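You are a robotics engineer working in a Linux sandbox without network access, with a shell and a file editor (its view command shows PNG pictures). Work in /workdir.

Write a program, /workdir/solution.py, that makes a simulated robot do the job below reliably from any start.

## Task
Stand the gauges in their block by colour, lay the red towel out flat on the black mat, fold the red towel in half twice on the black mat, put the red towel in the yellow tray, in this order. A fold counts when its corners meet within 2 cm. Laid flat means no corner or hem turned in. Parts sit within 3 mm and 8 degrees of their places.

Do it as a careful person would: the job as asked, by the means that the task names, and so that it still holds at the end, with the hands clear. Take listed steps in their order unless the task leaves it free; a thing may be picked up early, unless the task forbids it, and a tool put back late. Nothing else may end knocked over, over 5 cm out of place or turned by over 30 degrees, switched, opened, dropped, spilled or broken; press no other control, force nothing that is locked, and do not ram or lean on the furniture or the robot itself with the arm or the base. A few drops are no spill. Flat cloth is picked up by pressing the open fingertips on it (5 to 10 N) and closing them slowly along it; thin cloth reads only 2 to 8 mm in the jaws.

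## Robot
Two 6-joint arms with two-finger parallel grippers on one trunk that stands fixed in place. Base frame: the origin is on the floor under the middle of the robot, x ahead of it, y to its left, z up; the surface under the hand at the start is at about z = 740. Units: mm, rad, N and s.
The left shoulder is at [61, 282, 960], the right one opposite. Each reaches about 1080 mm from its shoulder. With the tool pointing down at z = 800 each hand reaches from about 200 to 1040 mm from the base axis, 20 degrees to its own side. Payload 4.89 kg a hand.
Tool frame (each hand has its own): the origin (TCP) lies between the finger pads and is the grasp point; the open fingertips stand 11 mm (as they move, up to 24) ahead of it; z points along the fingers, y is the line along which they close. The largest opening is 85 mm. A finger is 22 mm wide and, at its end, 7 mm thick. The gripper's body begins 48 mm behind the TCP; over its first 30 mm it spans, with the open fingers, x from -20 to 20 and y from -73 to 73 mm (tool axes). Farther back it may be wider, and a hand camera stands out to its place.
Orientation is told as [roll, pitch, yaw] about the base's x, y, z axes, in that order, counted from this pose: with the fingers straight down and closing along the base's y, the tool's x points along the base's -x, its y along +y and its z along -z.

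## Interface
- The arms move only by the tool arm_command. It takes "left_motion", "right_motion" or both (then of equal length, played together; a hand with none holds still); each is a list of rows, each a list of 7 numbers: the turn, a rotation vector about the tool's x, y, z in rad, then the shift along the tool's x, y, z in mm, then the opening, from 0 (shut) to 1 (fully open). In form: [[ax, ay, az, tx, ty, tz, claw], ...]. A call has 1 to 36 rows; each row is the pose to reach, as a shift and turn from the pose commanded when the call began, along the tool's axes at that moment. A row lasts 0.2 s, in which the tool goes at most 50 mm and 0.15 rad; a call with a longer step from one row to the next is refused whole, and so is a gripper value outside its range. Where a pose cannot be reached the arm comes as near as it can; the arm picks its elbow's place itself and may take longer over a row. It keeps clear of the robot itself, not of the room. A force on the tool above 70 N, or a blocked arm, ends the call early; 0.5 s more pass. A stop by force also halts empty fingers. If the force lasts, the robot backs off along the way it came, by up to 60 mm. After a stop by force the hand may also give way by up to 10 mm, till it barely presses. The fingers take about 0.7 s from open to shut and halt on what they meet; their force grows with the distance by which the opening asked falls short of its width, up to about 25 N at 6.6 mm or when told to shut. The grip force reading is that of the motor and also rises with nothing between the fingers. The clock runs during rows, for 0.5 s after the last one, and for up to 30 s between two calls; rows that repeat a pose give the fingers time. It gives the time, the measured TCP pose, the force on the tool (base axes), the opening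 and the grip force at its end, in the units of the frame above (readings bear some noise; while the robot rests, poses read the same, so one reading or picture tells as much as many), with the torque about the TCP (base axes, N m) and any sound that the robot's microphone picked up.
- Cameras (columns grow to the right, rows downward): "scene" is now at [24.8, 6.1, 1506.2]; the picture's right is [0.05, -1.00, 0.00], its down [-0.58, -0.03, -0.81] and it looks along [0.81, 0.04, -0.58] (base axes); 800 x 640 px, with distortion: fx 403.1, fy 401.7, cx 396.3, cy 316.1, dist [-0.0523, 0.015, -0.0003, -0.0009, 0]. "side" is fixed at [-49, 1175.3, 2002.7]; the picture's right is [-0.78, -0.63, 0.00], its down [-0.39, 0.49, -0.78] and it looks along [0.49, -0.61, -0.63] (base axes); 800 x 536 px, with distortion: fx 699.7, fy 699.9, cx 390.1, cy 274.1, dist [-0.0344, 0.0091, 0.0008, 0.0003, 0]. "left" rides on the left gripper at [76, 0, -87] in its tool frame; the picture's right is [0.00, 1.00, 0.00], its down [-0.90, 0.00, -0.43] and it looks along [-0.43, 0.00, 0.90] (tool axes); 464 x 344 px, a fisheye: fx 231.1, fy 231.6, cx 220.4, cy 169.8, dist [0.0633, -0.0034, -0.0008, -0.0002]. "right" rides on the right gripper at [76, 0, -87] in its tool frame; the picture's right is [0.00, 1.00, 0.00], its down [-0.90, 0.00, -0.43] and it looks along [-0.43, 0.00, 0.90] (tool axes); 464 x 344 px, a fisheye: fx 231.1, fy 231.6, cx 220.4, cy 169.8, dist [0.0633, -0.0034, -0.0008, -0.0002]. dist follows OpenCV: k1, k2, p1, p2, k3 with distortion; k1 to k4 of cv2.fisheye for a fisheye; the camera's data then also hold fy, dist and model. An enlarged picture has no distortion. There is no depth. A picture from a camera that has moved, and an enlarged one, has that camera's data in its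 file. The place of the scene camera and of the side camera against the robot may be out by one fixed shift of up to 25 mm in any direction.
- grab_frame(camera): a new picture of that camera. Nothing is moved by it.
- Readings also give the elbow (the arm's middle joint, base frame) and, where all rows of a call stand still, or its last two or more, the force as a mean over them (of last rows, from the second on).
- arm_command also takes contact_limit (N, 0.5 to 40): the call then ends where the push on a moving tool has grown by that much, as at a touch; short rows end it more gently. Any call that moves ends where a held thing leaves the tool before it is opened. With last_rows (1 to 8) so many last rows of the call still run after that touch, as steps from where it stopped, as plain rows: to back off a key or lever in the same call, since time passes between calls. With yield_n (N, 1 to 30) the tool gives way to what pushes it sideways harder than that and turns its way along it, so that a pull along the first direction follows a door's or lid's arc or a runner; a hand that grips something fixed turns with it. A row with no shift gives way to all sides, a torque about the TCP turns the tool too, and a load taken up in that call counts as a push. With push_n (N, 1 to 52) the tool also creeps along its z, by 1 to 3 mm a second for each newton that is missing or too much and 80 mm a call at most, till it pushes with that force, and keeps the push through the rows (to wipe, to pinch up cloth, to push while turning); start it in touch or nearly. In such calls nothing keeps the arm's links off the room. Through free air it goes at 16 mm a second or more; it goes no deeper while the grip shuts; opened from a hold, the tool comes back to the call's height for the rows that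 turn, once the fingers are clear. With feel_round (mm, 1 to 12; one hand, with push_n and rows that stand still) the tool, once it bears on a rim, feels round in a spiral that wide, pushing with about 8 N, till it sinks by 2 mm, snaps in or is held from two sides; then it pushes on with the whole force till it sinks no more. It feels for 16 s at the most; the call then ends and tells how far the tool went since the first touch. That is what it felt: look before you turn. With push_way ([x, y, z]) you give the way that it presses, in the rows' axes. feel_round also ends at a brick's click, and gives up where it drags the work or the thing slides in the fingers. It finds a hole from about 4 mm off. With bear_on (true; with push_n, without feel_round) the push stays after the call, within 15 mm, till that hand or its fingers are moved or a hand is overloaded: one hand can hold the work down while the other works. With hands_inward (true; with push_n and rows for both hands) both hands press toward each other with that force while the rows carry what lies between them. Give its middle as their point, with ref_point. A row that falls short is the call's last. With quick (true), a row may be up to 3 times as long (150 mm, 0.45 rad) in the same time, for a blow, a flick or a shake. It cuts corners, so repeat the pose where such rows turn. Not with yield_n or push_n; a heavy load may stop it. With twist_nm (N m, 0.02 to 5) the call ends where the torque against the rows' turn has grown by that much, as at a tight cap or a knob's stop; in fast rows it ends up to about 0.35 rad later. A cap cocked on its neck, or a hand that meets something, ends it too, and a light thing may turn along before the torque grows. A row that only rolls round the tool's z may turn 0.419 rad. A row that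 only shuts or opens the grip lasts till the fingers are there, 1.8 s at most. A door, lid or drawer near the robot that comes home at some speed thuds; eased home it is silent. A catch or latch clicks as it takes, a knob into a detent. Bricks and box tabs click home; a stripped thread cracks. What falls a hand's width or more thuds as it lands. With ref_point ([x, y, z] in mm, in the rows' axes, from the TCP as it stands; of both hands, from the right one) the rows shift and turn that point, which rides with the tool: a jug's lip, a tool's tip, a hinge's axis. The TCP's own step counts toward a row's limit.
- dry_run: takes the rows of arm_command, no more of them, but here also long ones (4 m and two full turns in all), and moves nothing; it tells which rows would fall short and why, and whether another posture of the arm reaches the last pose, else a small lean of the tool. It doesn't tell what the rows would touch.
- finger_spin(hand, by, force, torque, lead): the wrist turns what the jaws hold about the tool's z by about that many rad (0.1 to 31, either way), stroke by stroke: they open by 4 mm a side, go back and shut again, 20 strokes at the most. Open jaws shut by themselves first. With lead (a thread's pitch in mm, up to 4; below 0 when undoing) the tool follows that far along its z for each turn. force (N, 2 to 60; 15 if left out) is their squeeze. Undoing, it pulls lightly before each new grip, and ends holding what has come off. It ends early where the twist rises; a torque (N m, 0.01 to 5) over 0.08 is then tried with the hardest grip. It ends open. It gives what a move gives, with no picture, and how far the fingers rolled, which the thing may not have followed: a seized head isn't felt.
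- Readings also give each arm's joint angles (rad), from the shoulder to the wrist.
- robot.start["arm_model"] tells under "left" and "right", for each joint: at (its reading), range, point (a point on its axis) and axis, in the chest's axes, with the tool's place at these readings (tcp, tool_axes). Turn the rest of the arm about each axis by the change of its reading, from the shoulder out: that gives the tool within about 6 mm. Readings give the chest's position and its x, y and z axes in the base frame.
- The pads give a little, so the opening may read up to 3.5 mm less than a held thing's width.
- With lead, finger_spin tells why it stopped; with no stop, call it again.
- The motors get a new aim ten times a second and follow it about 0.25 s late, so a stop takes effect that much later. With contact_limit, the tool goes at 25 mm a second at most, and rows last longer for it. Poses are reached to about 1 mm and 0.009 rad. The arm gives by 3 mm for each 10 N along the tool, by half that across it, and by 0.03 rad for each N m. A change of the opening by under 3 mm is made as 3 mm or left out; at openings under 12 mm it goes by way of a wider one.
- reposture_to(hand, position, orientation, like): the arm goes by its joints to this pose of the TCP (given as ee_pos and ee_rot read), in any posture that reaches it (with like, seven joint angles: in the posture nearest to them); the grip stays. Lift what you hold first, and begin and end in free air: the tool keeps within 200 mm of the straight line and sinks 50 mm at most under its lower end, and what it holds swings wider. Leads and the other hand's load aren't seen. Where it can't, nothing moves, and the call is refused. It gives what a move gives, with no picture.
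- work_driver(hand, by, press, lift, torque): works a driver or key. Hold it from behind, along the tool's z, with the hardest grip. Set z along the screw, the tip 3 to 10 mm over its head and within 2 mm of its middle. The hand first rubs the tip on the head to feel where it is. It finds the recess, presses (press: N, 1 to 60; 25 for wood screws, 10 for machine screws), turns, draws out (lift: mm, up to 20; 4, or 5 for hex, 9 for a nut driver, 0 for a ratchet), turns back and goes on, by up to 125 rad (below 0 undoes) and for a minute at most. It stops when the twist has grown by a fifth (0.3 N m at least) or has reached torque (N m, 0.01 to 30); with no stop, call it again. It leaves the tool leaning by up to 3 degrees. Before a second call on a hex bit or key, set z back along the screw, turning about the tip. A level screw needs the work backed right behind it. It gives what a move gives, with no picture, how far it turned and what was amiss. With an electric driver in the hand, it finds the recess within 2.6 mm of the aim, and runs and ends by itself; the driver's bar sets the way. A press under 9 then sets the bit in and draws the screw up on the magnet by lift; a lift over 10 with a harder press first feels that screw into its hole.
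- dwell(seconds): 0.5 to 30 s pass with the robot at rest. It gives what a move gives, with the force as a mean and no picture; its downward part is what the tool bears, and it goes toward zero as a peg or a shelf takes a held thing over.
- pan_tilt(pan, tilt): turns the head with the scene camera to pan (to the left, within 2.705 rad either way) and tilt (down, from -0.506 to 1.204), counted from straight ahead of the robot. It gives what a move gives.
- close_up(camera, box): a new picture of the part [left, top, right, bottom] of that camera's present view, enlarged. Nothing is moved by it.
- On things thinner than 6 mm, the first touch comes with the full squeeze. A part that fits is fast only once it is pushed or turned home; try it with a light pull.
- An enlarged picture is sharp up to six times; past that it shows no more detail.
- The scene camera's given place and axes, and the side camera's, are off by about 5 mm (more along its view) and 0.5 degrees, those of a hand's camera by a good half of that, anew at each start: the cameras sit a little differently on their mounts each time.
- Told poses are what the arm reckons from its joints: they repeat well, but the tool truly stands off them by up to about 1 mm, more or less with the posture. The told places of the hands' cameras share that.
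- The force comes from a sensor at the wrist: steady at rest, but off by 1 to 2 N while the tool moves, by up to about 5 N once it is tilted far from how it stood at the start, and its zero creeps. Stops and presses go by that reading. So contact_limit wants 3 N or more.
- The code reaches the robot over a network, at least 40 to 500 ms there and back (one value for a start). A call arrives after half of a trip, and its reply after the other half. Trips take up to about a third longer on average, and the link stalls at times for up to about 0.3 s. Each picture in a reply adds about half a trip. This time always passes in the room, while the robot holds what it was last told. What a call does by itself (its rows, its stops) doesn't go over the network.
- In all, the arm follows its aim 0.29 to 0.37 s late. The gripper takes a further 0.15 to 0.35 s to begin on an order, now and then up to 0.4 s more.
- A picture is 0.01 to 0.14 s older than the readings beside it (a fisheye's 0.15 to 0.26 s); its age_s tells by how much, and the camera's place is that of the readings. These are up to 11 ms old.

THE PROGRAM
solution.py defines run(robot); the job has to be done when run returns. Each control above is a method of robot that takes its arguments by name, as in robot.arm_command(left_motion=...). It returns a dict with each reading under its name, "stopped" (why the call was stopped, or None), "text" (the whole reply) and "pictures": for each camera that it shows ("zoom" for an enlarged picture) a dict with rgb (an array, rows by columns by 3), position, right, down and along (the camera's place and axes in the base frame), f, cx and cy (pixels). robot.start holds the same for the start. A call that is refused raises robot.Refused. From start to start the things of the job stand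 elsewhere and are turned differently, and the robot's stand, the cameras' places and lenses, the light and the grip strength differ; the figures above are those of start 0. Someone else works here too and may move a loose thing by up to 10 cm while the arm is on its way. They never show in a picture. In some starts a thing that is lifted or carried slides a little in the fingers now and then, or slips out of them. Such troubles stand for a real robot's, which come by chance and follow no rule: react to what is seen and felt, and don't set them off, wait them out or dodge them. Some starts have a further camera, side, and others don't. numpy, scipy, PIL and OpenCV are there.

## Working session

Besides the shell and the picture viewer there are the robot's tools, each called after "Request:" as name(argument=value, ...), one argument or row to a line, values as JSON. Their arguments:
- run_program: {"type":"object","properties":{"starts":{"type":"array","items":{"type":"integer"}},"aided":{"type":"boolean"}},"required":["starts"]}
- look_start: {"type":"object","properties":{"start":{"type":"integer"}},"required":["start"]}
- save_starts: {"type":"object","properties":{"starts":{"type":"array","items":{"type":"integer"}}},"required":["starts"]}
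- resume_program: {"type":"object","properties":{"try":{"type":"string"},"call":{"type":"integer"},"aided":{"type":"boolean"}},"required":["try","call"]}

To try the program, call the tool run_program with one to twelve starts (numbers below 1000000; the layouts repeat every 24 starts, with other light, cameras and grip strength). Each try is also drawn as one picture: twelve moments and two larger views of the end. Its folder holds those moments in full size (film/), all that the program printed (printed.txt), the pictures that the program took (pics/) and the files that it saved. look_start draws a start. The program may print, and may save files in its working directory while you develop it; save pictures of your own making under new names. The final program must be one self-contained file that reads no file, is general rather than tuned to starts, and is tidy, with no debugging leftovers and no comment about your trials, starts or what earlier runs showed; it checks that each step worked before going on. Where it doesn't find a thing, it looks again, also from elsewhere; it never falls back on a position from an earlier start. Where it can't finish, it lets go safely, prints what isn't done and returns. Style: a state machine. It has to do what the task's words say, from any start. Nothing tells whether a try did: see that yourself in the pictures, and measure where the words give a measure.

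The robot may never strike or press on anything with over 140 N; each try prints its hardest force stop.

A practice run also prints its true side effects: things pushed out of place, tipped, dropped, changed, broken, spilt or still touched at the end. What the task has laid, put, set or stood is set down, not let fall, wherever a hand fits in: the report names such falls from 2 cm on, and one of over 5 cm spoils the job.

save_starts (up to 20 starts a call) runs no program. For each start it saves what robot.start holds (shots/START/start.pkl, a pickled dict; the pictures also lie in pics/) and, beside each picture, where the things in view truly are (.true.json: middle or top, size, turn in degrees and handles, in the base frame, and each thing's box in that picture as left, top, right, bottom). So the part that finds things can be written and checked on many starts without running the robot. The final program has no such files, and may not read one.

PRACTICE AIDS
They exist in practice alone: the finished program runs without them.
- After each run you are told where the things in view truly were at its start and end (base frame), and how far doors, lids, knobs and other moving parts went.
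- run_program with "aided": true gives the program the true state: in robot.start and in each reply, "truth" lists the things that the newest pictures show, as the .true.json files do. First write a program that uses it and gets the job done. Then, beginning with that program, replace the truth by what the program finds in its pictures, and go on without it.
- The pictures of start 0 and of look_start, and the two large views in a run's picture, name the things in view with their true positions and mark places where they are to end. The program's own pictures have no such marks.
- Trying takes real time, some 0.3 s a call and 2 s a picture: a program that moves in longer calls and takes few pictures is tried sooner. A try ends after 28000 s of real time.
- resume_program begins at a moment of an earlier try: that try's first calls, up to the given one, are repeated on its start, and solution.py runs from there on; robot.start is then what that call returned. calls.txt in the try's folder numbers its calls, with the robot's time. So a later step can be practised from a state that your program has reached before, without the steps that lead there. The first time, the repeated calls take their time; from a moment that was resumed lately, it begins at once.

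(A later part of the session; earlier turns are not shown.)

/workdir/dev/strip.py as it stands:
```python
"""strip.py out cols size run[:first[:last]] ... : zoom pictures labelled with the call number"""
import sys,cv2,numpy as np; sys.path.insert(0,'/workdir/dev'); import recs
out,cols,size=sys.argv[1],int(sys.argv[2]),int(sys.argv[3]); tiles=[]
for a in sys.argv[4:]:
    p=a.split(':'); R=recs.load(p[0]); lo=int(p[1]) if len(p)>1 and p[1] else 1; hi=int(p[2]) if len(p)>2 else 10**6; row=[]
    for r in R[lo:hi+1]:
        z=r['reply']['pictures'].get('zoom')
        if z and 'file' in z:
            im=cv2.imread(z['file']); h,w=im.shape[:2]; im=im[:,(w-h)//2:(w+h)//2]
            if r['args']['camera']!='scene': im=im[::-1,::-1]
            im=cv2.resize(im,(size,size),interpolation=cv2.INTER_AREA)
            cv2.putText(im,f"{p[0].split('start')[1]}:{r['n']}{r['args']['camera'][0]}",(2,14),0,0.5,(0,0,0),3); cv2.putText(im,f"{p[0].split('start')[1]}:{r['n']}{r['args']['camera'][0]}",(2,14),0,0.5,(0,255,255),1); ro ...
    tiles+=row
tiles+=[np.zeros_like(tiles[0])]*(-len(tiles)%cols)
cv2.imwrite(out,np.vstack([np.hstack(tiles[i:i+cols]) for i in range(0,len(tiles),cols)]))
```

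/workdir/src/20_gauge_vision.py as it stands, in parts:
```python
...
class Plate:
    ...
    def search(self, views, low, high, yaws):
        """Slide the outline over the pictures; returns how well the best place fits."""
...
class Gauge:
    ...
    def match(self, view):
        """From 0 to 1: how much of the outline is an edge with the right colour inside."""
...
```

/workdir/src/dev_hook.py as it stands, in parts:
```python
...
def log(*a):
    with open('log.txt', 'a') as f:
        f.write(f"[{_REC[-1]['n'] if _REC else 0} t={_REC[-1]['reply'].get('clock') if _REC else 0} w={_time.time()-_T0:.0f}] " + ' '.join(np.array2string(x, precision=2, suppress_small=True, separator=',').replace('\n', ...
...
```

Request:
run_program(
  starts=[24,25,26,27,28,32,35,37,38,40,42,46],
  aided=true,
)

```text
start 24: the program ran to its end; ended at 484 s after 160 calls; force stops 0; side effects: none; picture: runs/030_start24/film.png
truly, at the start (base frame, mm): red pin gauge middle [699.0, 373.0, 751.0], turned -89.0 degrees; orange pin gauge middle [831.0, 287.0, 751.0], turned 4.0 degrees; yellow pin gauge middle [700.0, 322.0, 770.0], turned -101.0 degrees; green pin gauge middle [691.0, 480.0, 770.0], turned 111.0 degrees; blue pin gauge middle [637.0, 313.0, 770.0], turned -44.0 degrees; black pin gauge middle [809.0, 382.0, 774.0], turned -92.0 degrees; red towel middle [695.0, -354.0, 760.0], its own corners [[702.0, -393.0, 743.0], [715.0, -438.0, 763.0], [728.0, -441.0, 770.0], [660.0, -225.0, 741.0]], 26% lying open; black mat top [850.0, 30.0, 742.0], turned -90.0 degrees; towel tray top [999.0, -385.0, 744.0], turned -90.0 degrees; grey drip stand middle [782.0, 383.0, 752.0], turned -92.0 degrees
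truly, at the end (base frame, mm): red pin gauge middle [699.0, 373.0, 751.0], turned -89.0 degrees; orange pin gauge middle [831.0, 287.0, 751.0], turned 4.0 degrees; yellow pin gauge middle [700.0, 322.0, 770.0], turned -101.0 degrees; green pin gauge middle [691.0, 480.0, 770.0], turned 111.0 degrees; blue pin gauge middle [637.0, 313.0, 770.0], turned -44.0 degrees; black pin gauge middle [809.0, 382.0, 774.0], turned -92.0 degrees; red towel middle [1014.0, -388.0, 749.0], its own corners [[930.0, -463.0, 746.0], [928.0, -448.0, 747.0], [933.0, -450.0, 755.0], [936.0, -458.0, 745.0]], 25% lying open; black mat top [850.0, 30.0, 742.0], turned -90.0 degrees; towel tray top [999.0, -385.0, 744.0], turned -90.0 degrees; yellow tray middle [999.0, -385.0, 755.0], turned -90.0 degrees; grey drip stand middle [782.0, 383.0, 752.0], turned -92.0 degrees
done 4

start 25: the program ran to its end; ended at 595 s after 189 calls; force stops 0; side effects: none; picture: runs/030_start25/film.png
truly, at the start (base frame, mm): red pin gauge middle [679.0, 311.0, 750.0], turned 57.0 degrees; orange pin gauge middle [760.0, 227.0, 770.0], turned -8.0 degrees; yellow pin gauge middle [680.0, 236.0, 770.0], turned -94.0 degrees; green pin gauge middle [792.0, 434.0, 770.0], turned -177.0 degrees; blue pin gauge middle [802.0, 470.0, 770.0], turned 0.0 degrees; black pin gauge middle [850.0, 340.0, 767.0], turned -28.0 degrees; red towel middle [733.0, -361.0, 758.0], its own corners [[722.0, -380.0, 741.0], [746.0, -447.0, 758.0], [784.0, -448.0, 744.0], [714.0, -268.0, 741.0]], 23% lying open; black mat top [850.0, -20.0, 742.0], turned -90.0 degrees; towel tray top [1087.0, -375.0, 744.0], turned -88.0 degrees; grey drip stand middle [780.0, 320.0, 752.0], turned -90.0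 degrees
truly, at the end (base frame, mm): red pin gauge middle [679.0, 311.0, 750.0], turned 57.0 degrees; orange pin gauge middle [760.0, 227.0, 770.0], turned -8.0 degrees; yellow pin gauge middle [680.0, 236.0, 770.0], turned -94.0 degrees; green pin gauge middle [792.0, 434.0, 770.0], turned -177.0 degrees; blue pin gauge middle [802.0, 470.0, 770.0], turned 0.0 degrees; black pin gauge middle [850.0, 340.0, 767.0], turned -28.0 degrees; red towel middle [747.0, -2.0, 748.0], its own corners [[622.0, 164.0, 741.0], [872.0, 92.0, 756.0], [870.0, -166.0, 743.0], [640.0, -134.0, 746.0]], 63% lying open; black mat top [850.0, -20.0, 742.0], turned -90.0 degrees; towel tray top [1087.0, -375.0, 744.0], turned -88.0 degrees; grey drip stand middle [780.0, 320.0, 752.0], turned -90.0 degrees
the step open_towel keeps going wrong
done 1

start 26: the program ran to its end; ended at 823 s after 265 calls; force stops 1, the hardest at 86 N; side effects: none; picture: runs/030_start26/film.png
truly, at the start (base frame, mm): red pin gauge middle [686.0, 348.0, 750.0], turned -44.0 degrees; orange pin gauge middle [807.0, 320.0, 774.0], turned -90.0 degrees; yellow pin gauge middle [757.0, 279.0, 770.0], turned 15.0 degrees; green pin gauge middle [681.0, 460.0, 770.0], turned -6.0 degrees; blue pin gauge middle [682.0, 415.0, 770.0], turned -71.0 degrees; black pin gauge middle [847.0, 391.0, 770.0], turned -146.0 degrees; red towel middle [748.0, -345.0, 761.0], its own corners [[740.0, -364.0, 741.0], [728.0, -433.0, 759.0], [718.0, -407.0, 773.0], [702.0, -234.0, 741.0]], 23% lying open; black mat top [850.0, 30.0, 742.0], turned -90.0 degrees; towel tray top [1053.0, -366.0, 744.0], turned -70.0 degrees; grey drip stand middle [780.0, 370.0, 752.0], turned -90.0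 degrees
truly, at the end (base frame, mm): red pin gauge middle [686.0, 348.0, 750.0], turned -44.0 degrees; orange pin gauge middle [807.0, 320.0, 774.0], turned -90.0 degrees; yellow pin gauge middle [781.0, 268.0, 751.0], turned 117.0 degrees; green pin gauge middle [681.0, 460.0, 770.0], turned -6.0 degrees; blue pin gauge middle [682.0, 415.0, 770.0], turned -71.0 degrees; black pin gauge middle [847.0, 391.0, 770.0], turned -146.0 degrees; red towel middle [730.0, 86.0, 745.0], its own corners [[639.0, -84.0, 746.0], [566.0, 211.0, 737.0], [871.0, 211.0, 743.0], [895.0, -58.0, 760.0]], 87% lying open; black mat top [850.0, 30.0, 742.0], turned -90.0 degrees; towel tray top [1053.0, -366.0, 744.0], turned -70.0 degrees; grey drip stand middle [780.0, 370.0, 752.0], turned -90.0 degrees
the step smooth_towel keeps going wrong
done 2

start 27: the program ran to its end; ended at 467 s after 159 calls; force stops 0; side effects: none; picture: runs/030_start27/film.png
truly, at the start (base frame, mm): red pin gauge middle [753.0, 470.0, 774.0], turned -90.0 degrees; orange pin gauge middle [821.0, 352.0, 752.0], turned -179.0 degrees; yellow pin gauge middle [676.0, 418.0, 770.0], turned 39.0 degrees; green pin gauge middle [732.0, 562.0, 770.0], turned 15.0 degrees; blue pin gauge middle [743.0, 612.0, 770.0], turned 159.0 degrees; black pin gauge middle [851.0, 530.0, 770.0], turned 60.0 degrees; red towel middle [720.0, -260.0, 763.0], its own corners [[699.0, -278.0, 741.0], [706.0, -336.0, 759.0], [710.0, -346.0, 751.0], [692.0, -154.0, 741.0]], 22% lying open; black mat top [850.0, 130.0, 742.0], turned -90.0 degrees; towel tray top [1079.0, -261.0, 744.0], turned -59.0 degrees; grey drip stand middle [780.0, 470.0, 752.0], turned -90.0 degrees
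truly, at the end (base frame, mm): red pin gauge middle [753.0, 470.0, 774.0], turned -90.0 degrees; orange pin gauge middle [821.0, 352.0, 752.0], turned -179.0 degrees; yellow pin gauge middle [676.0, 418.0, 770.0], turned 39.0 degrees; green pin gauge middle [732.0, 562.0, 770.0], turned 15.0 degrees; blue pin gauge middle [743.0, 612.0, 770.0], turned 159.0 degrees; black pin gauge middle [851.0, 530.0, 770.0], turned 60.0 degrees; red towel middle [931.0, -371.0, 750.0], its own corners [[881.0, -468.0, 747.0], [920.0, -472.0, 755.0], [934.0, -470.0, 744.0], [898.0, -462.0, 742.0]], 25% lying open; black mat top [850.0, 130.0, 742.0], turned -90.0 degrees; towel tray top [1090.0, -254.0, 744.0], turned -59.0 degrees; yellow tray middle [1090.0, -254.0, 755.0], turned -59.0 degrees; grey drip stand middle [780.0, 470.0, 752.0], turned -90.0 degrees
the step stow_towel keeps going wrong
done 3

start 28: the program ran to its end; ended at 576 s after 185 calls; force stops 0; side effects: none; picture: runs/030_start28/film.png
truly, at the start (base frame, mm): red pin gauge middle [708.0, 293.0, 750.0], turned -168.0 degrees; orange pin gauge middle [815.0, 250.0, 770.0], turned 21.0 degrees; yellow pin gauge middle [755.0, 257.0, 750.0], turned -9.0 degrees; green pin gauge middle [840.0, 414.0, 774.0], turned -97.0 degrees; blue pin gauge middle [646.0, 268.0, 770.0], turned -178.0 degrees; black pin gauge middle [833.0, 365.0, 774.0], turned -97.0 degrees; red towel middle [716.0, -390.0, 762.0], its own corners [[697.0, -409.0, 741.0], [729.0, -479.0, 747.0], [673.0, -446.0, 771.0], [749.0, -326.0, 741.0]], 20% lying open; black mat top [850.0, -20.0, 742.0], turned -90.0 degrees; towel tray top [1073.0, -411.0, 744.0], turned -82.0 degrees
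truly, at the end (base frame, mm): red pin gauge middle [708.0, 293.0, 750.0], turned -168.0 degrees; orange pin gauge middle [815.0, 250.0, 770.0], turned 21.0 degrees; yellow pin gauge middle [755.0, 257.0, 750.0], turned -9.0 degrees; green pin gauge middle [840.0, 414.0, 774.0], turned -97.0 degrees; blue pin gauge middle [646.0, 268.0, 770.0], turned -178.0 degrees; black pin gauge middle [833.0, 365.0, 774.0], turned -97.0 degrees; red towel middle [803.0, -2.0, 743.0], its own corners [[653.0, 150.0, 749.0], [636.0, -157.0, 750.0], [942.0, -164.0, 749.0], [975.0, 158.0, 743.0]], 91% lying open; black mat top [850.0, -20.0, 742.0], turned -90.0 degrees; towel tray top [1073.0, -411.0, 744.0], turned -82.0 degrees
the step open_towel keeps going wrong
done 1

start 32: the program ran to its end; ended at 259 s after 98 calls; force stops 1, the hardest at 81 N; side effects: shop towel on the floor; picture: runs/030_start32/film.png
truly, at the start (base frame, mm): red pin gauge middle [698.0, 376.0, 751.0], turned -87.0 degrees; orange pin gauge middle [846.0, 281.0, 770.0], turned -179.0 degrees; yellow pin gauge middle [696.0, 302.0, 751.0], turned -93.0 degrees; green pin gauge middle [922.0, 532.0, 770.0], turned -134.0 degrees; blue pin gauge middle [762.0, 490.0, 770.0], turned 135.0 degrees; black pin gauge middle [853.0, 356.0, 770.0], turned 96.0 degrees; red towel middle [717.0, -348.0, 760.0], its own corners [[722.0, -379.0, 745.0], [724.0, -434.0, 754.0], [715.0, -435.0, 756.0], [690.0, -228.0, 741.0]], 22% lying open; black mat top [850.0, 30.0, 742.0], turned -90.0 degrees; towel tray top [1060.0, -366.0, 744.0], turned -105.0 degrees; grey drip stand middle [780.0, 370.0, 752.0], turned -90.0 degrees
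truly, at the end (base frame, mm): red pin gauge middle [698.0, 376.0, 751.0], turned -87.0 degrees; orange pin gauge middle [846.0, 281.0, 770.0], turned -179.0 degrees; yellow pin gauge middle [696.0, 302.0, 751.0], turned -93.0 degrees; green pin gauge middle [922.0, 532.0, 770.0], turned -134.0 degrees; blue pin gauge middle [762.0, 490.0, 770.0], turned 135.0 degrees; black pin gauge middle [853.0, 356.0, 770.0], turned 96.0 degrees; red towel middle [638.0, -183.0, 8.0], its own corners [[843.0, -185.0, 8.0], [704.0, -200.0, 1.0], [445.0, -153.0, 11.0], [635.0, -356.0, 1.0]], 57% lying open; black mat top [850.0, 30.0, 742.0], turned -90.0 degrees; towel tray top [1060.0, -366.0, 744.0], turned -105.0 degrees
the step find_towel keeps going wrong
done 1

start 35: the program ran to its end; ended at 406 s after 122 calls; force stops 0; side effects: none; picture: runs/030_start35/film.png
truly, at the start (base frame, mm): red pin gauge middle [647.0, 440.0, 750.0], turned 177.0 degrees; orange pin gauge middle [796.0, 380.0, 770.0], turned 169.0 degrees; yellow pin gauge middle [711.0, 368.0, 751.0], turned -60.0 degrees; green pin gauge middle [827.0, 596.0, 770.0], turned -19.0 degrees; blue pin gauge middle [684.0, 511.0, 770.0], turned -135.0 degrees; black pin gauge middle [844.0, 478.0, 770.0], turned -81.0 degrees; red towel middle [713.0, -270.0, 759.0], its own corners [[704.0, -292.0, 741.0], [739.0, -359.0, 760.0], [711.0, -321.0, 769.0], [648.0, -175.0, 741.0]], 23% lying open; black mat top [850.0, 130.0, 742.0], turned -90.0 degrees; towel tray top [1011.0, -275.0, 744.0], turned -87.0 degrees; grey drip stand middle [780.0, 470.0, 752.0], turned -90.0 degrees
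truly, at the end (base frame, mm): red pin gauge middle [647.0, 440.0, 750.0], turned 177.0 degrees; orange pin gauge middle [796.0, 380.0, 770.0], turned 169.0 degrees; yellow pin gauge middle [711.0, 368.0, 751.0], turned -60.0 degrees; green pin gauge middle [827.0, 596.0, 770.0], turned -19.0 degrees; blue pin gauge middle [684.0, 511.0, 770.0], turned -135.0 degrees; black pin gauge middle [844.0, 478.0, 770.0], turned -81.0 degrees; red towel middle [1029.0, -273.0, 749.0], its own corners [[954.0, -361.0, 750.0], [970.0, -336.0, 745.0], [933.0, -319.0, 749.0], [951.0, -359.0, 750.0]], 28% lying open; black mat top [850.0, 130.0, 742.0], turned -90.0 degrees; towel tray top [1011.0, -275.0, 744.0], turned -87.0 degrees; yellow tray middle [1011.0, -275.0, 755.0], turned -87.0 degrees; grey drip stand middle [780.0, 470.0, 752.0], turned -90.0 degrees
done 4

start 37: the program ran to its end; ended at 420 s after 132 calls; force stops 0; side effects: none; picture: runs/030_start37/film.png
truly, at the start (base frame, mm): red pin gauge middle [665.0, 309.0, 750.0], turned -160.0 degrees; orange pin gauge middle [807.0, 270.0, 774.0], turned -90.0 degrees; yellow pin gauge middle [822.0, 217.0, 770.0], turned -104.0 degrees; green pin gauge middle [871.0, 444.0, 770.0], turned 13.0 degrees; blue pin gauge middle [699.0, 385.0, 751.0], turned -87.0 degrees; black pin gauge middle [851.0, 347.0, 770.0], turned -146.0 degrees; red towel middle [751.0, -390.0, 759.0], its own corners [[748.0, -426.0, 741.0], [770.0, -482.0, 761.0], [744.0, -448.0, 767.0], [736.0, -293.0, 741.0]], 24% lying open; black mat top [850.0, -20.0, 742.0], turned -90.0 degrees; towel tray top [1049.0, -409.0, 744.0], turned -83.0 degrees; grey drip stand middle [780.0, 320.0, 752.0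], turned -90.0 degrees
truly, at the end (base frame, mm): red pin gauge middle [665.0, 309.0, 750.0], turned -160.0 degrees; orange pin gauge middle [807.0, 270.0, 774.0], turned -90.0 degrees; yellow pin gauge middle [822.0, 217.0, 770.0], turned -104.0 degrees; green pin gauge middle [871.0, 444.0, 770.0], turned 13.0 degrees; blue pin gauge middle [699.0, 385.0, 751.0], turned -87.0 degrees; black pin gauge middle [851.0, 347.0, 770.0], turned -146.0 degrees; red towel middle [920.0, -26.0, 744.0], its own corners [[851.0, -187.0, 743.0], [855.0, -189.0, 751.0], [839.0, 130.0, 745.0], [840.0, 135.0, 743.0]], 52% lying open; black mat top [850.0, -20.0, 742.0], turned -90.0 degrees; towel tray top [1049.0, -409.0, 744.0], turned -83.0 degrees; grey drip stand middle [780.0, 320.0, 752.0], turned -90.0 degrees
the step open_towel keeps going wrong
done 2

start 38: the program ran to its end; ended at 408 s after 126 calls; force stops 0; side effects: none; picture: runs/030_start38/film.png
truly, at the start (base frame, mm): red pin gauge middle [717.0, 318.0, 750.0], turned -177.0 degrees; orange pin gauge middle [807.0, 220.0, 774.0], turned -90.0 degrees; yellow pin gauge middle [670.0, 206.0, 770.0], turned -164.0 degrees; green pin gauge middle [848.0, 299.0, 770.0], turned -2.0 degrees; blue pin gauge middle [671.0, 351.0, 770.0], turned -129.0 degrees; black pin gauge middle [847.0, 239.0, 770.0], turned 3.0 degrees; red towel middle [739.0, -460.0, 759.0], its own corners [[736.0, -489.0, 741.0], [766.0, -545.0, 762.0], [738.0, -514.0, 766.0], [676.0, -359.0, 741.0]], 24% lying open; black mat top [850.0, -70.0, 742.0], turned -90.0 degrees; towel tray top [1039.0, -463.0, 744.0], turned -86.0 degrees; grey drip stand middle [780.0, 270.0, 752.0], turned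 -90.0 degrees
truly, at the end (base frame, mm): red pin gauge middle [717.0, 318.0, 750.0], turned -177.0 degrees; orange pin gauge middle [807.0, 220.0, 774.0], turned -90.0 degrees; yellow pin gauge middle [670.0, 206.0, 770.0], turned -164.0 degrees; green pin gauge middle [848.0, 299.0, 770.0], turned -2.0 degrees; blue pin gauge middle [671.0, 351.0, 770.0], turned -129.0 degrees; black pin gauge middle [847.0, 239.0, 770.0], turned 3.0 degrees; red towel middle [693.0, -58.0, 750.0], its own corners [[803.0, -27.0, 748.0], [623.0, 79.0, 751.0], [853.0, -67.0, 743.0], [648.0, -256.0, 750.0]], 46% lying open; black mat top [850.0, -70.0, 742.0], turned -90.0 degrees; towel tray top [1039.0, -463.0, 744.0], turned -86.0 degrees; grey drip stand middle [780.0, 270.0, 752.0], turned -90.0 degrees
the step open_towel keeps going wrong
done 1

start 40: the program ran to its end; ended at 377 s after 115 calls; force stops 0; side effects: none; picture: runs/030_start40/film.png
truly, at the start (base frame, mm): red pin gauge middle [662.0, 322.0, 750.0], turned -4.0 degrees; orange pin gauge middle [839.0, 320.0, 750.0], turned 165.0 degrees; yellow pin gauge middle [733.0, 267.0, 770.0], turned -72.0 degrees; green pin gauge middle [848.0, 441.0, 765.0], turned -108.0 degrees; blue pin gauge middle [737.0, 517.0, 770.0], turned -99.0 degrees; black pin gauge middle [850.0, 382.0, 767.0], turned -142.0 degrees; red towel middle [736.0, -328.0, 760.0], its own corners [[728.0, -345.0, 741.0], [735.0, -409.0, 752.0], [726.0, -402.0, 758.0], [689.0, -218.0, 741.0]], 22% lying open; black mat top [850.0, 30.0, 742.0], turned -90.0 degrees; towel tray top [1047.0, -350.0, 744.0], turned -61.0 degrees; grey drip stand middle [780.0, 370.0, 752.0], turned -90.0 degrees
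truly, at the end (base frame, mm): red pin gauge middle [662.0, 322.0, 750.0], turned -4.0 degrees; orange pin gauge middle [839.0, 320.0, 750.0], turned 165.0 degrees; yellow pin gauge middle [733.0, 267.0, 770.0], turned -72.0 degrees; green pin gauge middle [848.0, 441.0, 765.0], turned -108.0 degrees; blue pin gauge middle [737.0, 517.0, 770.0], turned -99.0 degrees; black pin gauge middle [850.0, 382.0, 767.0], turned -142.0 degrees; red towel middle [785.0, -1.0, 746.0], its own corners [[687.0, 170.0, 743.0], [903.0, 162.0, 743.0], [958.0, -156.0, 750.0], [635.0, -146.0, 743.0]], 84% lying open; black mat top [850.0, 30.0, 742.0], turned -90.0 degrees; towel tray top [1047.0, -350.0, 744.0], turned -61.0 degrees
the step open_towel keeps going wrong
done 1

start 42: the program ran to its end; ended at 400 s after 131 calls; force stops 0; side effects: none; picture: runs/030_start42/film.png
truly, at the start (base frame, mm): red pin gauge middle [679.0, 400.0, 750.0], turned 178.0 degrees; orange pin gauge middle [853.0, 381.0, 770.0], turned 19.0 degrees; yellow pin gauge middle [639.0, 354.0, 770.0], turned -21.0 degrees; green pin gauge middle [816.0, 569.0, 770.0], turned 15.0 degrees; blue pin gauge middle [643.0, 463.0, 770.0], turned -166.0 degrees; black pin gauge middle [807.0, 420.0, 774.0], turned -90.0 degrees; red towel middle [730.0, -286.0, 761.0], its own corners [[725.0, -307.0, 741.0], [732.0, -373.0, 746.0], [707.0, -360.0, 754.0], [716.0, -189.0, 741.0]], 21% lying open; black mat top [850.0, 80.0, 742.0], turned -90.0 degrees; towel tray top [1047.0, -329.0, 744.0], turned -85.0 degrees; grey drip stand middle [780.0, 420.0, 752.0], turned -90.0 degrees
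truly, at the end (base frame, mm): red pin gauge middle [679.0, 400.0, 750.0], turned 178.0 degrees; orange pin gauge middle [853.0, 381.0, 770.0], turned 19.0 degrees; yellow pin gauge middle [639.0, 354.0, 770.0], turned -21.0 degrees; green pin gauge middle [816.0, 569.0, 770.0], turned 15.0 degrees; blue pin gauge middle [643.0, 463.0, 770.0], turned -166.0 degrees; black pin gauge middle [807.0, 420.0, 774.0], turned -90.0 degrees; red towel middle [844.0, 33.0, 744.0], its own corners [[667.0, 184.0, 743.0], [982.0, 200.0, 743.0], [1014.0, -116.0, 745.0], [707.0, -124.0, 751.0]], 91% lying open; black mat top [850.0, 80.0, 742.0], turned -90.0 degrees; towel tray top [1047.0, -329.0, 744.0], turned -85.0 degrees
the step open_towel keeps going wrong
done 1

start 46: the program ran to its end; ended at 152 s after 56 calls; force stops 0; side effects: shop towel on the floor; picture: runs/030_start46/film.png
truly, at the start (base frame, mm): red pin gauge middle [716.0, 361.0, 750.0], turned -164.0 degrees; orange pin gauge middle [840.0, 319.0, 774.0], turned -90.0 degrees; yellow pin gauge middle [738.0, 278.0, 770.0], turned 155.0 degrees; green pin gauge middle [840.0, 419.0, 774.0], turned -90.0 degrees; blue pin gauge middle [863.0, 491.0, 770.0], turned -4.0 degrees; black pin gauge middle [840.0, 369.0, 774.0], turned -90.0 degrees; red towel middle [737.0, -334.0, 761.0], its own corners [[725.0, -372.0, 741.0], [768.0, -419.0, 764.0], [785.0, -398.0, 760.0], [668.0, -281.0, 755.0]], 23% lying open; black mat top [850.0, 30.0, 742.0], turned -90.0 degrees; towel tray top [1048.0, -356.0, 744.0], turned -69.0 degrees
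truly, at the end (base frame, mm): red pin gauge middle [716.0, 361.0, 750.0], turned -164.0 degrees; orange pin gauge middle [840.0, 319.0, 774.0], turned -90.0 degrees; yellow pin gauge middle [738.0, 278.0, 770.0], turned 155.0 degrees; green pin gauge middle [840.0, 419.0, 774.0], turned -90.0 degrees; blue pin gauge middle [863.0, 491.0, 770.0], turned -4.0 degrees; black pin gauge middle [840.0, 369.0, 774.0], turned -90.0 degrees; red towel middle [548.0, -339.0, 13.0], its own corners [[368.0, -382.0, 1.0], [455.0, -259.0, 2.0], [680.0, -352.0, 7.0], [632.0, -232.0, 1.0]], 32% lying open; black mat top [850.0, 30.0, 742.0], turned -90.0 degrees; towel tray top [1048.0, -356.0, 744.0], turned -69.0 degrees
the step find_towel keeps going wrong
done 1
```

```bash
cd /workdir && cat > dev/sl.py <<'E'
"""short log: sl.py run [first last] ; drops corner truth unless T=1"""
import sys,re,os
run=sys.argv[1]; lo=int(sys.argv[2]) if len(sys.argv)>2 else 0; hi=int(sys.argv[3]) if len(sys.argv)>3 else 10**6
skip=os.environ.get('SKIP','^(STATE|block|mat |quad|hems \[\]|hem options)'); only=os.environ.get('ONLY'); out=[]
for l in open(f'/workdir/runs/{run}/log.txt'):
    m=re.match(r'\[(\d+) t=\S+ w=\d+\] (.*)',l)
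    if not m: out.append(l.strip()); continue
    n,t=int(m[1]),m[2]
    if not lo<=n<=hi or (only and not re.search(only,t)) or (not only and re.search(skip,t)): continue
    t=re.sub(r'array|np\.float64|np\.int64|[()\']','',t); t=re.sub(r'(\d)\.0*(?=[ ,\]]|$)',r'\1',t); t=re.sub(r'(\.\d\d)\d+',r'\1',t); t=re.sub(r' +',' ',t).replace(', ',',').replace('[ ','[')
    if not os.environ.get('T'): t=re.sub(r'\| \[\[.*?\]\] ','|',t)
    t=t.replace('outline left','oL').replace('outline right','oR').replace(' True','').replace('pinched','P').replace('left','L').replace('right','R')
    out.append(f'{n} {t}')
print('==',run,('\n' if os.environ.get('T') else '; ').join(out))
E
for s in 24 25 28 32 46; do python3 dev/sl.py 030_start$s; done
```

```text
== 030_start24 23 oR 0.26 |0.26; 26 P [R,[670,-253,754],2.4] |0.25; 31 oL 0.48 False |0.48; 31 tail 392.03; 37 P [R,[739,83,755],2] |0.48; 42 oL 0.40 False |0.39; 42 tail 396.58; 48 P [R,[832,89,754],2] |0.41; 53 oL 0.46 False |0.45; 53 tail 395.38; 53 next corner [668.92,103.66,743 ] 0.83 6.15 395.19; 56 P [L,[722,45,755],4.1] |0.43; 62 oL 0.65 False |0.59; 62 next corner [681.78,3.98,743 ] 0.37 1.17 296.87; 65 P [L,[709,13,755],1.7] |0.59; 68 stretched 294.32 [-0.1,-1.2,0 ] [-0.2,1.9,0 ] |0.13; 75 oL 0.86 |0.84; 75 smooth 3 [3] [[6,4],[-10,3],[-49,-8],[-1,-52]] [0,0,0,0]; 80 oL 0.85 |0.86; 80 smooth 2 [2,1] [[3,3],[-29,9],[-61,-2],[7,-30]] [0,0,0,1]; 86 oL 0.96 |0.95; 86 smooth 3 [3] [[1,3],[-7,4],[-3,-2],[5,-23]] [0,1,1,1]; 95 oL 0.93 |0.93; 95 smooth 3 [3] [[1,3],[-4,4],[-1,-1],[13,-21]] [0,1,1,2]; 100 oL 0.91 |0.91; 100 smooth 2 [2] [[1,1],[-6,1],[-22,-3],[3,-22]] [0,1,1,3]; 109 oL 0.98 |0.99; 115 oL 0.99 |1; 118 P [L,[826,180,754],2.4,R,[820,-101,754],2.4] |0.9; 125 oL 0.52 |0.5; 125 once [[843,196],[674,197],[669,-133],[838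,-135]] len [331,169,330,168] gap [1,5,5,1] bulge 5.29 327.43; 132 P [L,[825,31,755],2.7,R,[691,32,754],3.1] |0.43; 140 oL 0.26 |0.25; 140 twice [[857,51],[686,57],[686,-113],[851,-110]] len [162,171,169,165] gap [1,14,5,15] bulge 11.15 0.26; 142 tray [1002.77,-390.67] [255.55,283.62] -1.28 {name: towel tray,top: [999,-385,744],size: [234,234],yaw: -90.0}; 145 oL 0.25 |0.25; 147 tray [1002.91,-391.59] [282.83,261.72] -0.34 {name: towel tray,top: [999,-385,744],size: [234,234],yaw: -90.0}; 151 scooped 3.70 |0.22; 154 tray [1003.41,-390.65] [261 ,281.88] 0 {name: towel tray,top: [999,-385,744],size: [234,234],yaw: -90.0}; 160 oR 0.26 |0.25; 160 stowed [-69,-83,1] [110 ,99.93,1 ] 0.26
== 030_start25 23 oR 0.22 |0.23; 26 P [R,[801,-412,754],2.4] |0.22; 32 oL 0.40 False |0.4; 32 tail 347.85; 39 P [R,[749,-15,755],2.9] |0.41; 44 oL 0.42 False |0.43; 44 tail 396.07; 50 P [R,[704,34,755],2.4] |0.42; 55 oL 0.36 False |0.37; 55 tail 405.63; 55 next corner [701.63,-9.96,743 ] 3.82 5.04 328.68; 58 P [L,[736,-3,755],10.8] |0.36; 64 oL 0.52 |0.49; 64 next corner [734.03,-49.42,743 ] 3.14 5.79 253.02; 67 P [L,[760,-36,755],0.9] |0.49; 70 stretched 313.30 [-0.3,-0.4,0.4] [0 ,1 ,0.6] |0.1; 77 oL 0.38 |0.37; 81 P [R,[971,-109,755],2.9] |0.37; 87 oL 0.34 False |0.36; 87 tail 330.20; 93 P [R,[777,-24,755],2.9] |0.36; 98 oL 0.39 False |0.4; 98 tail 405.50; 98 next corner [673.71,-2.21,743 ] 3.59 5.64 342.48; 101 P [L,[789,11,755],2.9] |0.35; 107 oL 0.49 |0.47; 107 next corner [727.53,-52.82,743 ] 1.45 3.63 260.59; 110 P [L,[754,-41,755],0] |0.47; 114 oL 0.49 |0.47; 114 next corner [726.33,-53.42,743 ] 0.92 3.07 261.08; 117 P [L,[756,-37,754],2.4] |0.44; 120 stretched 253.55 [0.1,-1.7,0.1] [-1.3,2.4,0.9] |0.12; 127 oL 0.78 |0.77; 127 smooth 2 [2,1] [[15,6],[-26,-4],[-39,-33],[22,-20]] [0,0,0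,0]; 133 oL 0.92 |0.91; 133 smooth 3 [3] [[3,4],[-2,2],[-11,-13],[4,-20]] [0,1,1,0]; 138 oL 1 |0.99; 138 smooth 2 [2] [[3,2],[-2,1],[-10,-6],[9,-7]] [0,1,1,1]; 147 oL 0.97 |0.97; 147 smooth 2 [2] [[4,4],[-1,0],[-9,-11],[7,-4]] [0,1,2,1]; 152 oL 0.92 |0.91; 152 smooth 2 [2] [[7,7],[-2,-1],[-22,-22],[5,-4]] [0,1,3,1]; 161 oL 0.92 |0.91; 161 hems [2.6,1]; 165 P [L,[953,185,755],1.5,R,[660,155,755],1.5] |0.9; 168 stretched 293.45 [0.4,-0.7,-0.1] [-0.5,0.7,1 ] |0.09; 175 oL 0.86 |0.86; 175 smooth 3 [3] [[6,4],[-18,10],[1,-0],[38,-15]] [0,0,0,0]; 180 oL 0.83 |0.83; 180 smooth 3 [3] [[3,3],[-43,17],[1,-0],[55,-21]] [0,0,0,1]; 189 oL 0.63 |0.63; 189 FAILED the step open_towel keeps going wrong
== 030_start28 23 oR 0.20 |0.2; 26 P [R,[750,-309,754],3.2] |0.19; 32 oL 0.36 False |0.38; 32 tail 313.17; 38 P [R,[739,-46,757],3.2] |0.37; 43 oL 0.31 False |0.32; 43 tail 317.57; 49 P [R,[716,-43,756],0.9] |0.32; 51 RETRY the towel has slipped from the fingers; 55 oL 0.31 |0.3; 59 P [R,[747,-258,756],2.4] |0.3; 64 oL 0.35 False |0.34; 64 tail 333.61; 70 P [R,[714,-22,756],2.4] |0.36; 75 oL 0.44 False |0.44; 75 tail 380.23; 81 P [R,[676,10,756],2.4] |0.45; 86 oL 0.43 False |0.43; 86 tail 393.44; 86 next corner [653.66,-47.34,743 ] 2.15 2.86 301.73; 89 P [L,[721,-20,755],2.4] |0.42; 95 oL 0.60 |0.55; 95 next corner [986.94,150.26,743 ] 1.02 2.61 334.12; 98 P [L,[977,123,754],2.4] |0.56; 101 stretched 312.26 [0.6,-0.7,-0.5] [-0.3,1.7,0.3] |0.17; 108 oL 0.64 |0.63; 108 hems [2.1,-1]; 112 P [L,[697,174,756],2.4,R,[872,-66,755],2.4] |0.6; 115 stretched 302.43 [0.3,-2.2,-0.2] [-0.4,2.6,0.2] |0.06; 122 oL 0.98 |0.96; 122 smooth 2 [2] [[7,1],[-3,1],[-15,-7],[1,1]] [0,0,0,0]; 127 oL 0.98 |0.95; 127 smooth 2 [2] [[8,2],[-3,2],[-15,-7],[0,0]] [0,0,1,0]; 136 oL 0.95 |0.94; 136 smooth 2 [2] [[13,1],[-1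,1],[-17,-6],[0,1]] [0,0,2,0]; 141 oL 0.94 False |0.93; 143 oL 0.95 |0.93; 143 smooth 0 [0,3] [[19,6],[-2,1],[-1,-9],[18,-3]] [0,0,3,0]; 149 oL 0.97 |0.97; 149 smooth 0 [0] [[9,7],[-1,0],[-2,-9],[0,0]] [1,0,3,1]; 159 oL 0.95 |0.93; 159 smooth 0 [0,3] [[17,0],[-0,-2],[-8,-4],[0,-12]] [2,0,3,1]; 165 oL 0.98 |0.98; 171 oL 0.98 |0.97; 171 smooth 3 [3] [[2,2],[-2,3],[-4,-1],[0,-5]] [3,0,3,2]; 176 oL 0.97 |0.97; 176 smooth 2 [2] [[4,-1],[-0,1],[-11,-0],[-1,-9]] [3,0,3,3]; 185 oL 0.93 |0.91; 185 FAILED the step open_towel keeps going wrong
== 030_start32 23 oR 0.22 |0.22; 26 P [R,[699,-259,754],2.3] |0.21; 31 oL 0.32 False |0.31; 31 tail 374.90; 37 P [R,[684,59,756],3.4] |0.3; 42 oL 0.38 False |0.37; 42 tail 380.98; 48 P [R,[775,69,755],2.3] |0.38; 53 oL 0.37 False |0.37; 53 tail 390.17; 53 next corner [675.02,18.05,743 ] 2.36 3.08 310.52; 56 P [L,[742,33,755],2.3] |0.35; 62 oL 0.53 |0.5; 62 next corner [707.54,-18.8 ,743 ] 0.77 2.95 260.09; 65 P [L,[733,-5,755],1.5] |0.48; 68 stretched 249.18 [0.1,-1.3,0.4] [-0.2,1.1,-0.1] |0.14; 75 oL 0.82 |0.82; 75 smooth 2 [2] [[7,6],[-6,7],[-41,-40],[2,-34]] [0,0,0,0]; 80 oL 0.89 False |0.88; 82 oL 0.89 |0.88; 82 smooth 2 [2] [[6,6],[-2,3],[-12,-40],[-2,-29]] [0,0,1,0]; 91 RETRY no towel patch is in sight; 93 RETRY no towel patch is in sight; 95 RETRY no towel patch is in sight; 96 RETRY no towel patch is in sight; 97 RETRY no towel patch is in sight; 98 RETRY no towel patch is in sight; 98 FAILED the step find_towel keeps going wrong
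== 030_start46 23 oR 0.23 |0.23; 26 P [R,[811,-357,755],2.3] |0.23; 32 oL 0.36 False |0.37; 32 tail 381.20; 38 P [R,[731,70,756],2.3] |0.38; 43 oL 0.43 False |0.45; 43 tail 390.22; 49 P [R,[662,70,757],0.4] |0.45; 49 RETRY the fingers did not catch the towel; 52 RETRY no towel patch is in sight; 53 RETRY no towel patch is in sight; 54 RETRY no towel patch is in sight; 55 RETRY no towel patch is in sight; 56 RETRY no towel patch is in sight; 56 FAILED the step find_towel keeps going wrong/workdir/dev/sl.py:4: SyntaxWarning: invalid escape sequence '\['
  skip=os.environ.get('SKIP','^(STATE|block|mat |quad|hems \[\]|hem options)'); only=os.environ.get('ONLY'); out=[]
/workdir/dev/sl.py:4: SyntaxWarning: invalid escape sequence '\['
  skip=os.environ.get('SKIP','^(STATE|block|mat |quad|hems \[\]|hem options)'); only=os.environ.get('ONLY'); out=[]
/workdir/dev/sl.py:4: SyntaxWarning: invalid escape sequence '\['
  skip=os.environ.get('SKIP','^(STATE|block|mat |quad|hems \[\]|hem options)'); only=os.environ.get('ONLY'); out=[]
/workdir/dev/sl.py:4: SyntaxWarning: invalid escape sequence '\['
  skip=os.environ.get('SKIP','^(STATE|block|mat |quad|hems \[\]|hem options)'); only=os.environ.get('ONLY'); out=[]
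/workdir/dev/sl.py:4: SyntaxWarning: invalid escape sequence '\['
  skip=os.environ.get('SKIP','^(STATE|block|mat |quad|hems \[\]|hem options)'); only=os.environ.get('ONLY'); out=[]
```

```bash
cd /workdir && sed -i "s/os.environ.get('SKIP','/os.environ.get('SKIP',r'/" dev/sl.py && for s in 26 27 35 37 38 40 42; do SKIP='^(STATE|block|mat |quad|hems \[\]|hem options|tray|pinched .*right.*XX)' python3 dev/sl.py 030_start$s | sed -E 's/,75[0-9]\]/]/g; s/,743 ?\]/]/g; s/\.[0-9]+,/,/g; s/ False//g; s/next corner/nc/g; s/(stretched [0-9]+)[^|]*/\1 /g'; done; python3 dev/strip.py dev/v.png 8 230 030_start24:20:145 030_start25:120:190 030_start28:105:190
```

```text
== 030_start26 23 oR 0.22 |0.23; 26 P [R,[774,-246],7.2] |0.21; 32 oL 0.31 |0.33; 32 tail 342.31; 38 P [R,[734,33],2.3] |0.35; 43 oL 0.47 |0.47; 43 tail 404.23; 43 nc [821,13.54] 5.13 5.66 299.13; 46 P [L,[759,58],2.3] |0.45; 52 oL 0.57 |0.53; 52 nc [697,10.47] 3.44 5.33 289.85; 55 P [L,[726,17],2.9] |0.5; 58 stretched 287 |0.08; 65 oL 0.95 |0.95; 65 smooth 1 [1] [[1,6],[-24,1],[-11,-5],[2,-2]] [0,0,0,0]; 72 oL 0.96 |0.96; 74 oL 0.96 |0.96; 74 smooth 1 [1,2] [[-0,2],[-16,2],[-3,-12],[2,-2]] [0,1,0,0]; 84 oL 0.94 |0.94; 84 smooth 2 [2,1] [[-1,2],[-14,-3],[-5,-16],[2,-2]] [0,2,0,0]; 90 oL 0.99 |0.98; 93 P [L,[822,150],2,R,[836,-129],2.3] |0.9; 100 oL 0.53 |0.51; 100 once [[840,197],[667,198],[670,-133],[840,-134]] len [330,173,331,170] gap [2,6,6,1] bulge 5.31 327.56; 107 P [L,[823,31],2,R,[688,32],9.2] |0.43; 115 oL 0.34 |0.3; 117 oL 0.33 |0.3; 117 twice [[886,111],[677,114],[682,-113],[943,-120]] len [238,209,226,261] gap [7,64,3,91] bulge 65.49 0.33; 121 P [R,[708,-96],2.9] |0.31; 126 oL 0.33 |0.33; 126 tail 305.61; 132 P [R,[747,-2],2.9] |0.34; 137 oL 0.45 |0.45; 137 tail 398.93; 143 P [R,[751,93],2] |0.45; 148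 oL 0.42 |0.41; 148 tail 387.32; 148 nc [623,-8.28] 1.65 2.05 305.40; 151 P [L,[825,58],2.3] |0.4; 157 oL 0.52 |0.48; 157 nc [709,46.05] 0.88 1.41 303.24; 160 P [L,[737,52],2] |0.46; 163 stretched 290 |0.12; 170 oL 0.81 |0.81; 170 smooth 3 [3] [[3,2],[-12,3],[-11,-26],[-0,-69]] [0,0,0,0]; 175 oL 0.77 |0.77; 175 smooth 3 [3] [[1,2],[-34,5],[-22,-31],[5,-76]] [0,0,0,1]; 184 oL 0.86 |0.86; 184 smooth 1 [1,2] [[1,0],[-32,6],[-17,-25],[1,-22]] [0,0,0,2]; 190 oL 0.95 |0.94; 190 smooth 3 [3] [[1,2],[-6,5],[-6,-8],[0,-22]] [0,1,1,2]; 195 oL 0.92 |0.91; 195 smooth 0 [0] [[5,23],[-1,2],[-13,-16],[-1,0]] [0,1,1,3]; 202 oL 0.89 |0.9; 202 smooth 2 [2,1] [[4,2],[-25,5],[-36,-16],[2,-0]] [1,1,1,3]; 211 oL 0.36 |0.36; 215 P [R,[857,226],2.9] |0.36; 220 oL 0.45 |0.44; 220 tail 347.67; 226 P [R,[728,37],1.6] |0.44; 231 oL 0.38 |0.37; 231 tail 454.72; 231 nc [819,106.15] 3.05 6.63 391.34; 234 P [L,[780,117],2.3] |0.35; 240 oL 0.53 |0.5; 240 nc [725,21 ] 2.82 4.44 291.66; 243 P [L,[750,36],0] |0.5; 247 oL 0.52 |0.5; 247 nc [721,16.81] 3.51 5.26 291.31; 250 P [L,[747,39],2.9] |0.47; 253 stretched 306 |0.11; 260 oL 0.86 |0.85; 260 smooth 3 [3] [[8,1],[-21,11],[-32,-2],[23,-42]] [0,0,0,0]; 265 oL 0.88 |0.87; 265 FAILED the step smooth_towel keeps going wrong
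== 030_start27 23 oR 0.22 |0.22; 26 P [R,[703,-180],0] |0.22; 26 RETRY the fingers did not catch the towel; 31 oR 0.23 |0.22; 34 P [R,[753,-173],2.8] |0.21; 40 oL 0.35 |0.36; 40 tail 365; 46 P [R,[667,40],2.1] |0.45; 51 oL 0.49 |0.49; 51 tail 390.04; 57 P [R,[718,83],2.3] |0.49; 62 oL 0.59 |0.59; 62 tail 428.44; 62 nc [847,13.33] 3.12 3.66 308.08; 65 P [L,[753,57],2.3] |0.56; 71 oL 0.66 |0.61; 71 nc [677,101.51] 0.84 1.48 301.61; 74 P [L,[705,111],2.1] |0.59; 77 stretched 295 |0.08; 84 oL 0.97 |0.98; 84 smooth 2 [2,1] [[4,5],[-11,3],[-16,-7],[1,-0]] [0,0,0,0]; 90 oL 1 |1; 96 oL 1 |1; 99 P [L,[825,274],2,R,[817,-6],2.3] |0.9; 106 oL 0.52 |0.51; 106 once [[843,287],[678,304],[662,-37],[835,-35]] len [323,166,341,173] gap [0,6,11,1] bulge 7.37 328.46; 114 P [L,[825,127],2,R,[693,135],3.7] |0.44; 122 oL 0.26 |0.26; 122 twice [[838,160],[665,159],[670,-13],[835,-7]] len [167,173,173,165] gap [13,11,9,6] bulge 8.65 0.26; 127 oL 0.26 |0.26; 133 scooped 3.70 |0.23; 136 RETRY a part of the towel is out of reach; 145 oR 0.27 |0.26; 150 P [R,[989,-342],3.2] |0.24; 150 RETRY a part of the towel is out of reach; 159 oR 0.25 |0.25; 159 FAILED the step stow_towel keeps going wrong
== 030_start35 23 oR 0.24 |0.23; 26 P [R,[719,-170],2.9] |0.23; 32 oL 0.28 |0.29; 32 tail 328.15; 38 P [R,[687,10],2.4] |0.29; 43 oL 0.49 |0.48; 43 tail 414.52; 43 nc [852,36.75] 2.02 3.20 331.68; 46 P [L,[811,46],2.4] |0.46; 52 oL 0.66 |0.62; 52 nc [677,85.23] 0.85 1.79 293.58; 55 P [L,[703,96],2] |0.61; 58 stretched 283 |0.07; 65 oL 0.97 |0.96; 71 oL 1.01 |1; 77 oL 1.01 |1; 80 P [L,[832,281],2,R,[810,-5],2.4] |0.88; 87 oL 0.52 |0.51; 87 once [[850,294],[683,311],[669,-32],[840,-38]] len [332,167,343,171] gap [2,10,8,1] bulge 8.33 329.46; 94 P [L,[829,129],2,R,[695,137],4] |0.45; 102 oL 0.28 |0.28; 102 twice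 [[862,156],[666,165],[670,-20],[835,-9]] len [167,196,185,165] gap [32,11,21,1] bulge 24.70 0.28; 107 oL 0.28 |0.28; 113 scooped 12.80 |0.26; 122 oR 0.29 |0.28; 122 stowed [-86,-83.8 ,1 ] [109,106,1 ] 0.29
== 030_start37 23 oR 0.24 |0.24; 26 P [R,[724,-288],2.3] |0.24; 31 oL 0.36 |0.36; 31 tail 373.90; 37 P [R,[805,12],2.7] |0.37; 42 oL 0.48 |0.47; 42 tail 385.41; 48 P [R,[703,21],0] |0.49; 48 RETRY the fingers did not catch the towel; 53 oL 0.50 |0.49; 57 P [R,[700,16],2.3] |0.49; 62 oL 0.46 |0.45; 62 tail 381.26; 68 P [R,[728,21],2.3] |0.44; 73 oL 0.46 |0.45; 73 tail 401.85; 73 nc [613,-54.63] 1.63 2.26 314.89; 76 P [L,[789,0],2.3] |0.44; 82 oL 0.57 |0.54; 82 nc [681,-41.14] 0.84 1.59 301.73; 85 P [L,[710,-34],1.7] |0.51; 88 stretched 283 |0.1; 95 oL 0.94 |0.94; 95 smooth 2 [2] [[2,1],[-3,1],[-32,-2],[7,-4]] [0,0,0,0]; 100 oL 1 |1; 102 oL 1.01 |1; 108 oL 0.97 |0.96; 111 P [L,[839,136],2,R,[829,-142],2.3] |0.9; 118 oL 0.51 |0.49; 118 once [[837,139],[659,147],[666,-194],[831,-185]] len [324,178,341,166] gap [1,13,19,2] bulge 15.60 322.59; 118 hems [1,-1]; 122 P [L,[817,127],2,R,[810,-170,760],2.3] |0.46; 125 stretched 309 |0.07; 132 oL 0.52 |0.52; 132 FAILED the step open_towel keeps going wrong
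== 030_start38 23 oR 0.23 |0.24; 26 P [R,[748,-364],12.1] |0.24; 32 oL 0.42 |0.42; 32 tail 335.32; 38 P [R,[834,-81],3.3] |0.43; 43 oL 0.34 |0.34; 43 tail 378.05; 49 P [R,[788,-31],3.5] |0.33; 54 oL 0.34 |0.34; 54 tail 341.60; 54 nc [618,-71.53] 2.81 4.84 340.14; 57 P [L,[740,-131],12.3] |0.33; 63 oL 0.60 |0.57; 63 nc [700,-188.98] 0.48 3.60 241.17; 66 P [L,[721,-168],3.5] |0.57; 67 RETRY the towel has slipped from the fingers; 75 oL 0.58 |0.55; 79 P [R,[773,-196],2.4] |0.57; 84 oL 0.53 |0.53; 84 tail 410; 84 nc [628,-96.78] 2.08 2.70 313.22; 87 P [L,[831,-58],0] |0.51; 87 RETRY the fingers did not catch the towel; 95 oL 0.54 |0.53; 99 P [R,[781,-15],2.4] |0.51; 104 oL 0.46 |0.45; 104 tail 403.89; 104 nc [846,-67.3 ] 2.73 3.68 325.86; 107 P [L,[806,-51],2.4] |0.44; 113 oL 0.58 |0.54; 113 nc [970,98.71] 1.61 3.35 343.97; 116 P [L,[954,76],3.5] |0.57; 119 stretched 315 |0.18; 126 oL 0.47 |0.46; 126 FAILED the step open_towel keeps going wrong
== 030_start40 23 oR 0.23 |0.22; 26 P [R,[702,-241],2.3] |0.22; 31 oL 0.44 |0.43; 31 tail 403.15; 31 nc [666,-21.27] 1.17 2.54 279.97; 34 P [L,[744,29],2.3] |0.42; 40 oL 0.52 |0.48; 40 nc [716,5.09] 0.81 2.81 266.54; 43 P [L,[744,15],2] |0.46; 46 stretched 264 |0.14; 53 oL 0.79 |0.77; 53 smooth 3 [3] [[9,15],[-9,3],[-21,-46],[1,-71]] [0,0,0,0]; 58 oL 0.82 |0.81; 58 smooth 3 [3] [[9,7],[-33,5],[-3,-9],[21,-71]] [0,0,0,1]; 67 oL 0.80 |0.79; 67 smooth 3 [3] [[5,2],[-35,6],[-10,-13],[25,-67]] [0,0,0,2]; 72 oL 0.79 |0.78; 72 smooth 3 [3] [[3,8],[-49,7],[-11,-7],[12,-74]] [0,0,0,3]; 81 oL 0.80 |0.8; 81 hems [1,1]; 85 P [L,[621,197],0,R,[623,-89],0] |0.8; 85 RETRY the fingers did not catch the towel; 90 oL 0.81 |0.8; 90 hems [1,1]; 96 P [L,[628,197],2,R,[625,-87],2.3] |0.8; 99 stretched 301 |0.13; 106 oL 0.84 |0.84; 106 smooth 1 [1] [[2,3],[-76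,-2],[-37,-3],[4,-9]] [0,0,0,0]; 113 oL 0.84 |0.84; 115 oL 0.84 |0.84; 115 FAILED the step open_towel keeps going wrong
== 030_start42 23 oR 0.21 |0.21; 26 P [R,[753,-189],2.3] |0.2; 32 oL 0.47 |0.47; 32 tail 371.86; 38 P [R,[747,65],0] |0.48; 38 RETRY the fingers did not catch the towel; 43 oL 0.48 |0.48; 47 P [R,[744,62],2.3] |0.47; 52 oL 0.44 |0.44; 52 tail 394.97; 58 P [R,[763,91],9.2] |0.44; 63 oL 0.50 |0.5; 63 tail 437.59; 63 nc [618,22.04] 2.59 3.89 334.32; 66 P [L,[791,68],2.3] |0.48; 72 oL 0.63 |0.59; 72 nc [688,59.78] 0.47 1.12 298.49; 75 P [L,[716,71],2] |0.58; 78 stretched 303 |0.07; 85 oL 0.98 |0.97; 85 smooth 1 [1] [[4,4],[-15,-1],[-1,-1],[2,-11]] [0,0,0,0]; 92 oL 0.96 |0.96; 92 smooth 1 [1] [[3,4],[-11,11],[-2,-0],[3,-2]] [0,1,0,0]; 102 oL 0.95 |0.95; 102 smooth 1 [1] [[2,4],[-12,9],[-2,0],[3,-2]] [0,2,0,0]; 109 oL 0.92 |0.92; 109 smooth 1 [1] [[1,1],[-20,21],[1,-0],[7,-4]] [0,3,0,0]; 119 oL 0.92 |0.91; 119 hems [2,1]; 123 P [L,[713,-95],0,R,[1011,-95],2.3] |0.91; 123 RETRY the fingers did not catch the towel; 131 oL 0.92 |0.91; 131 FAILED the step open_towel keeps going wrong
```

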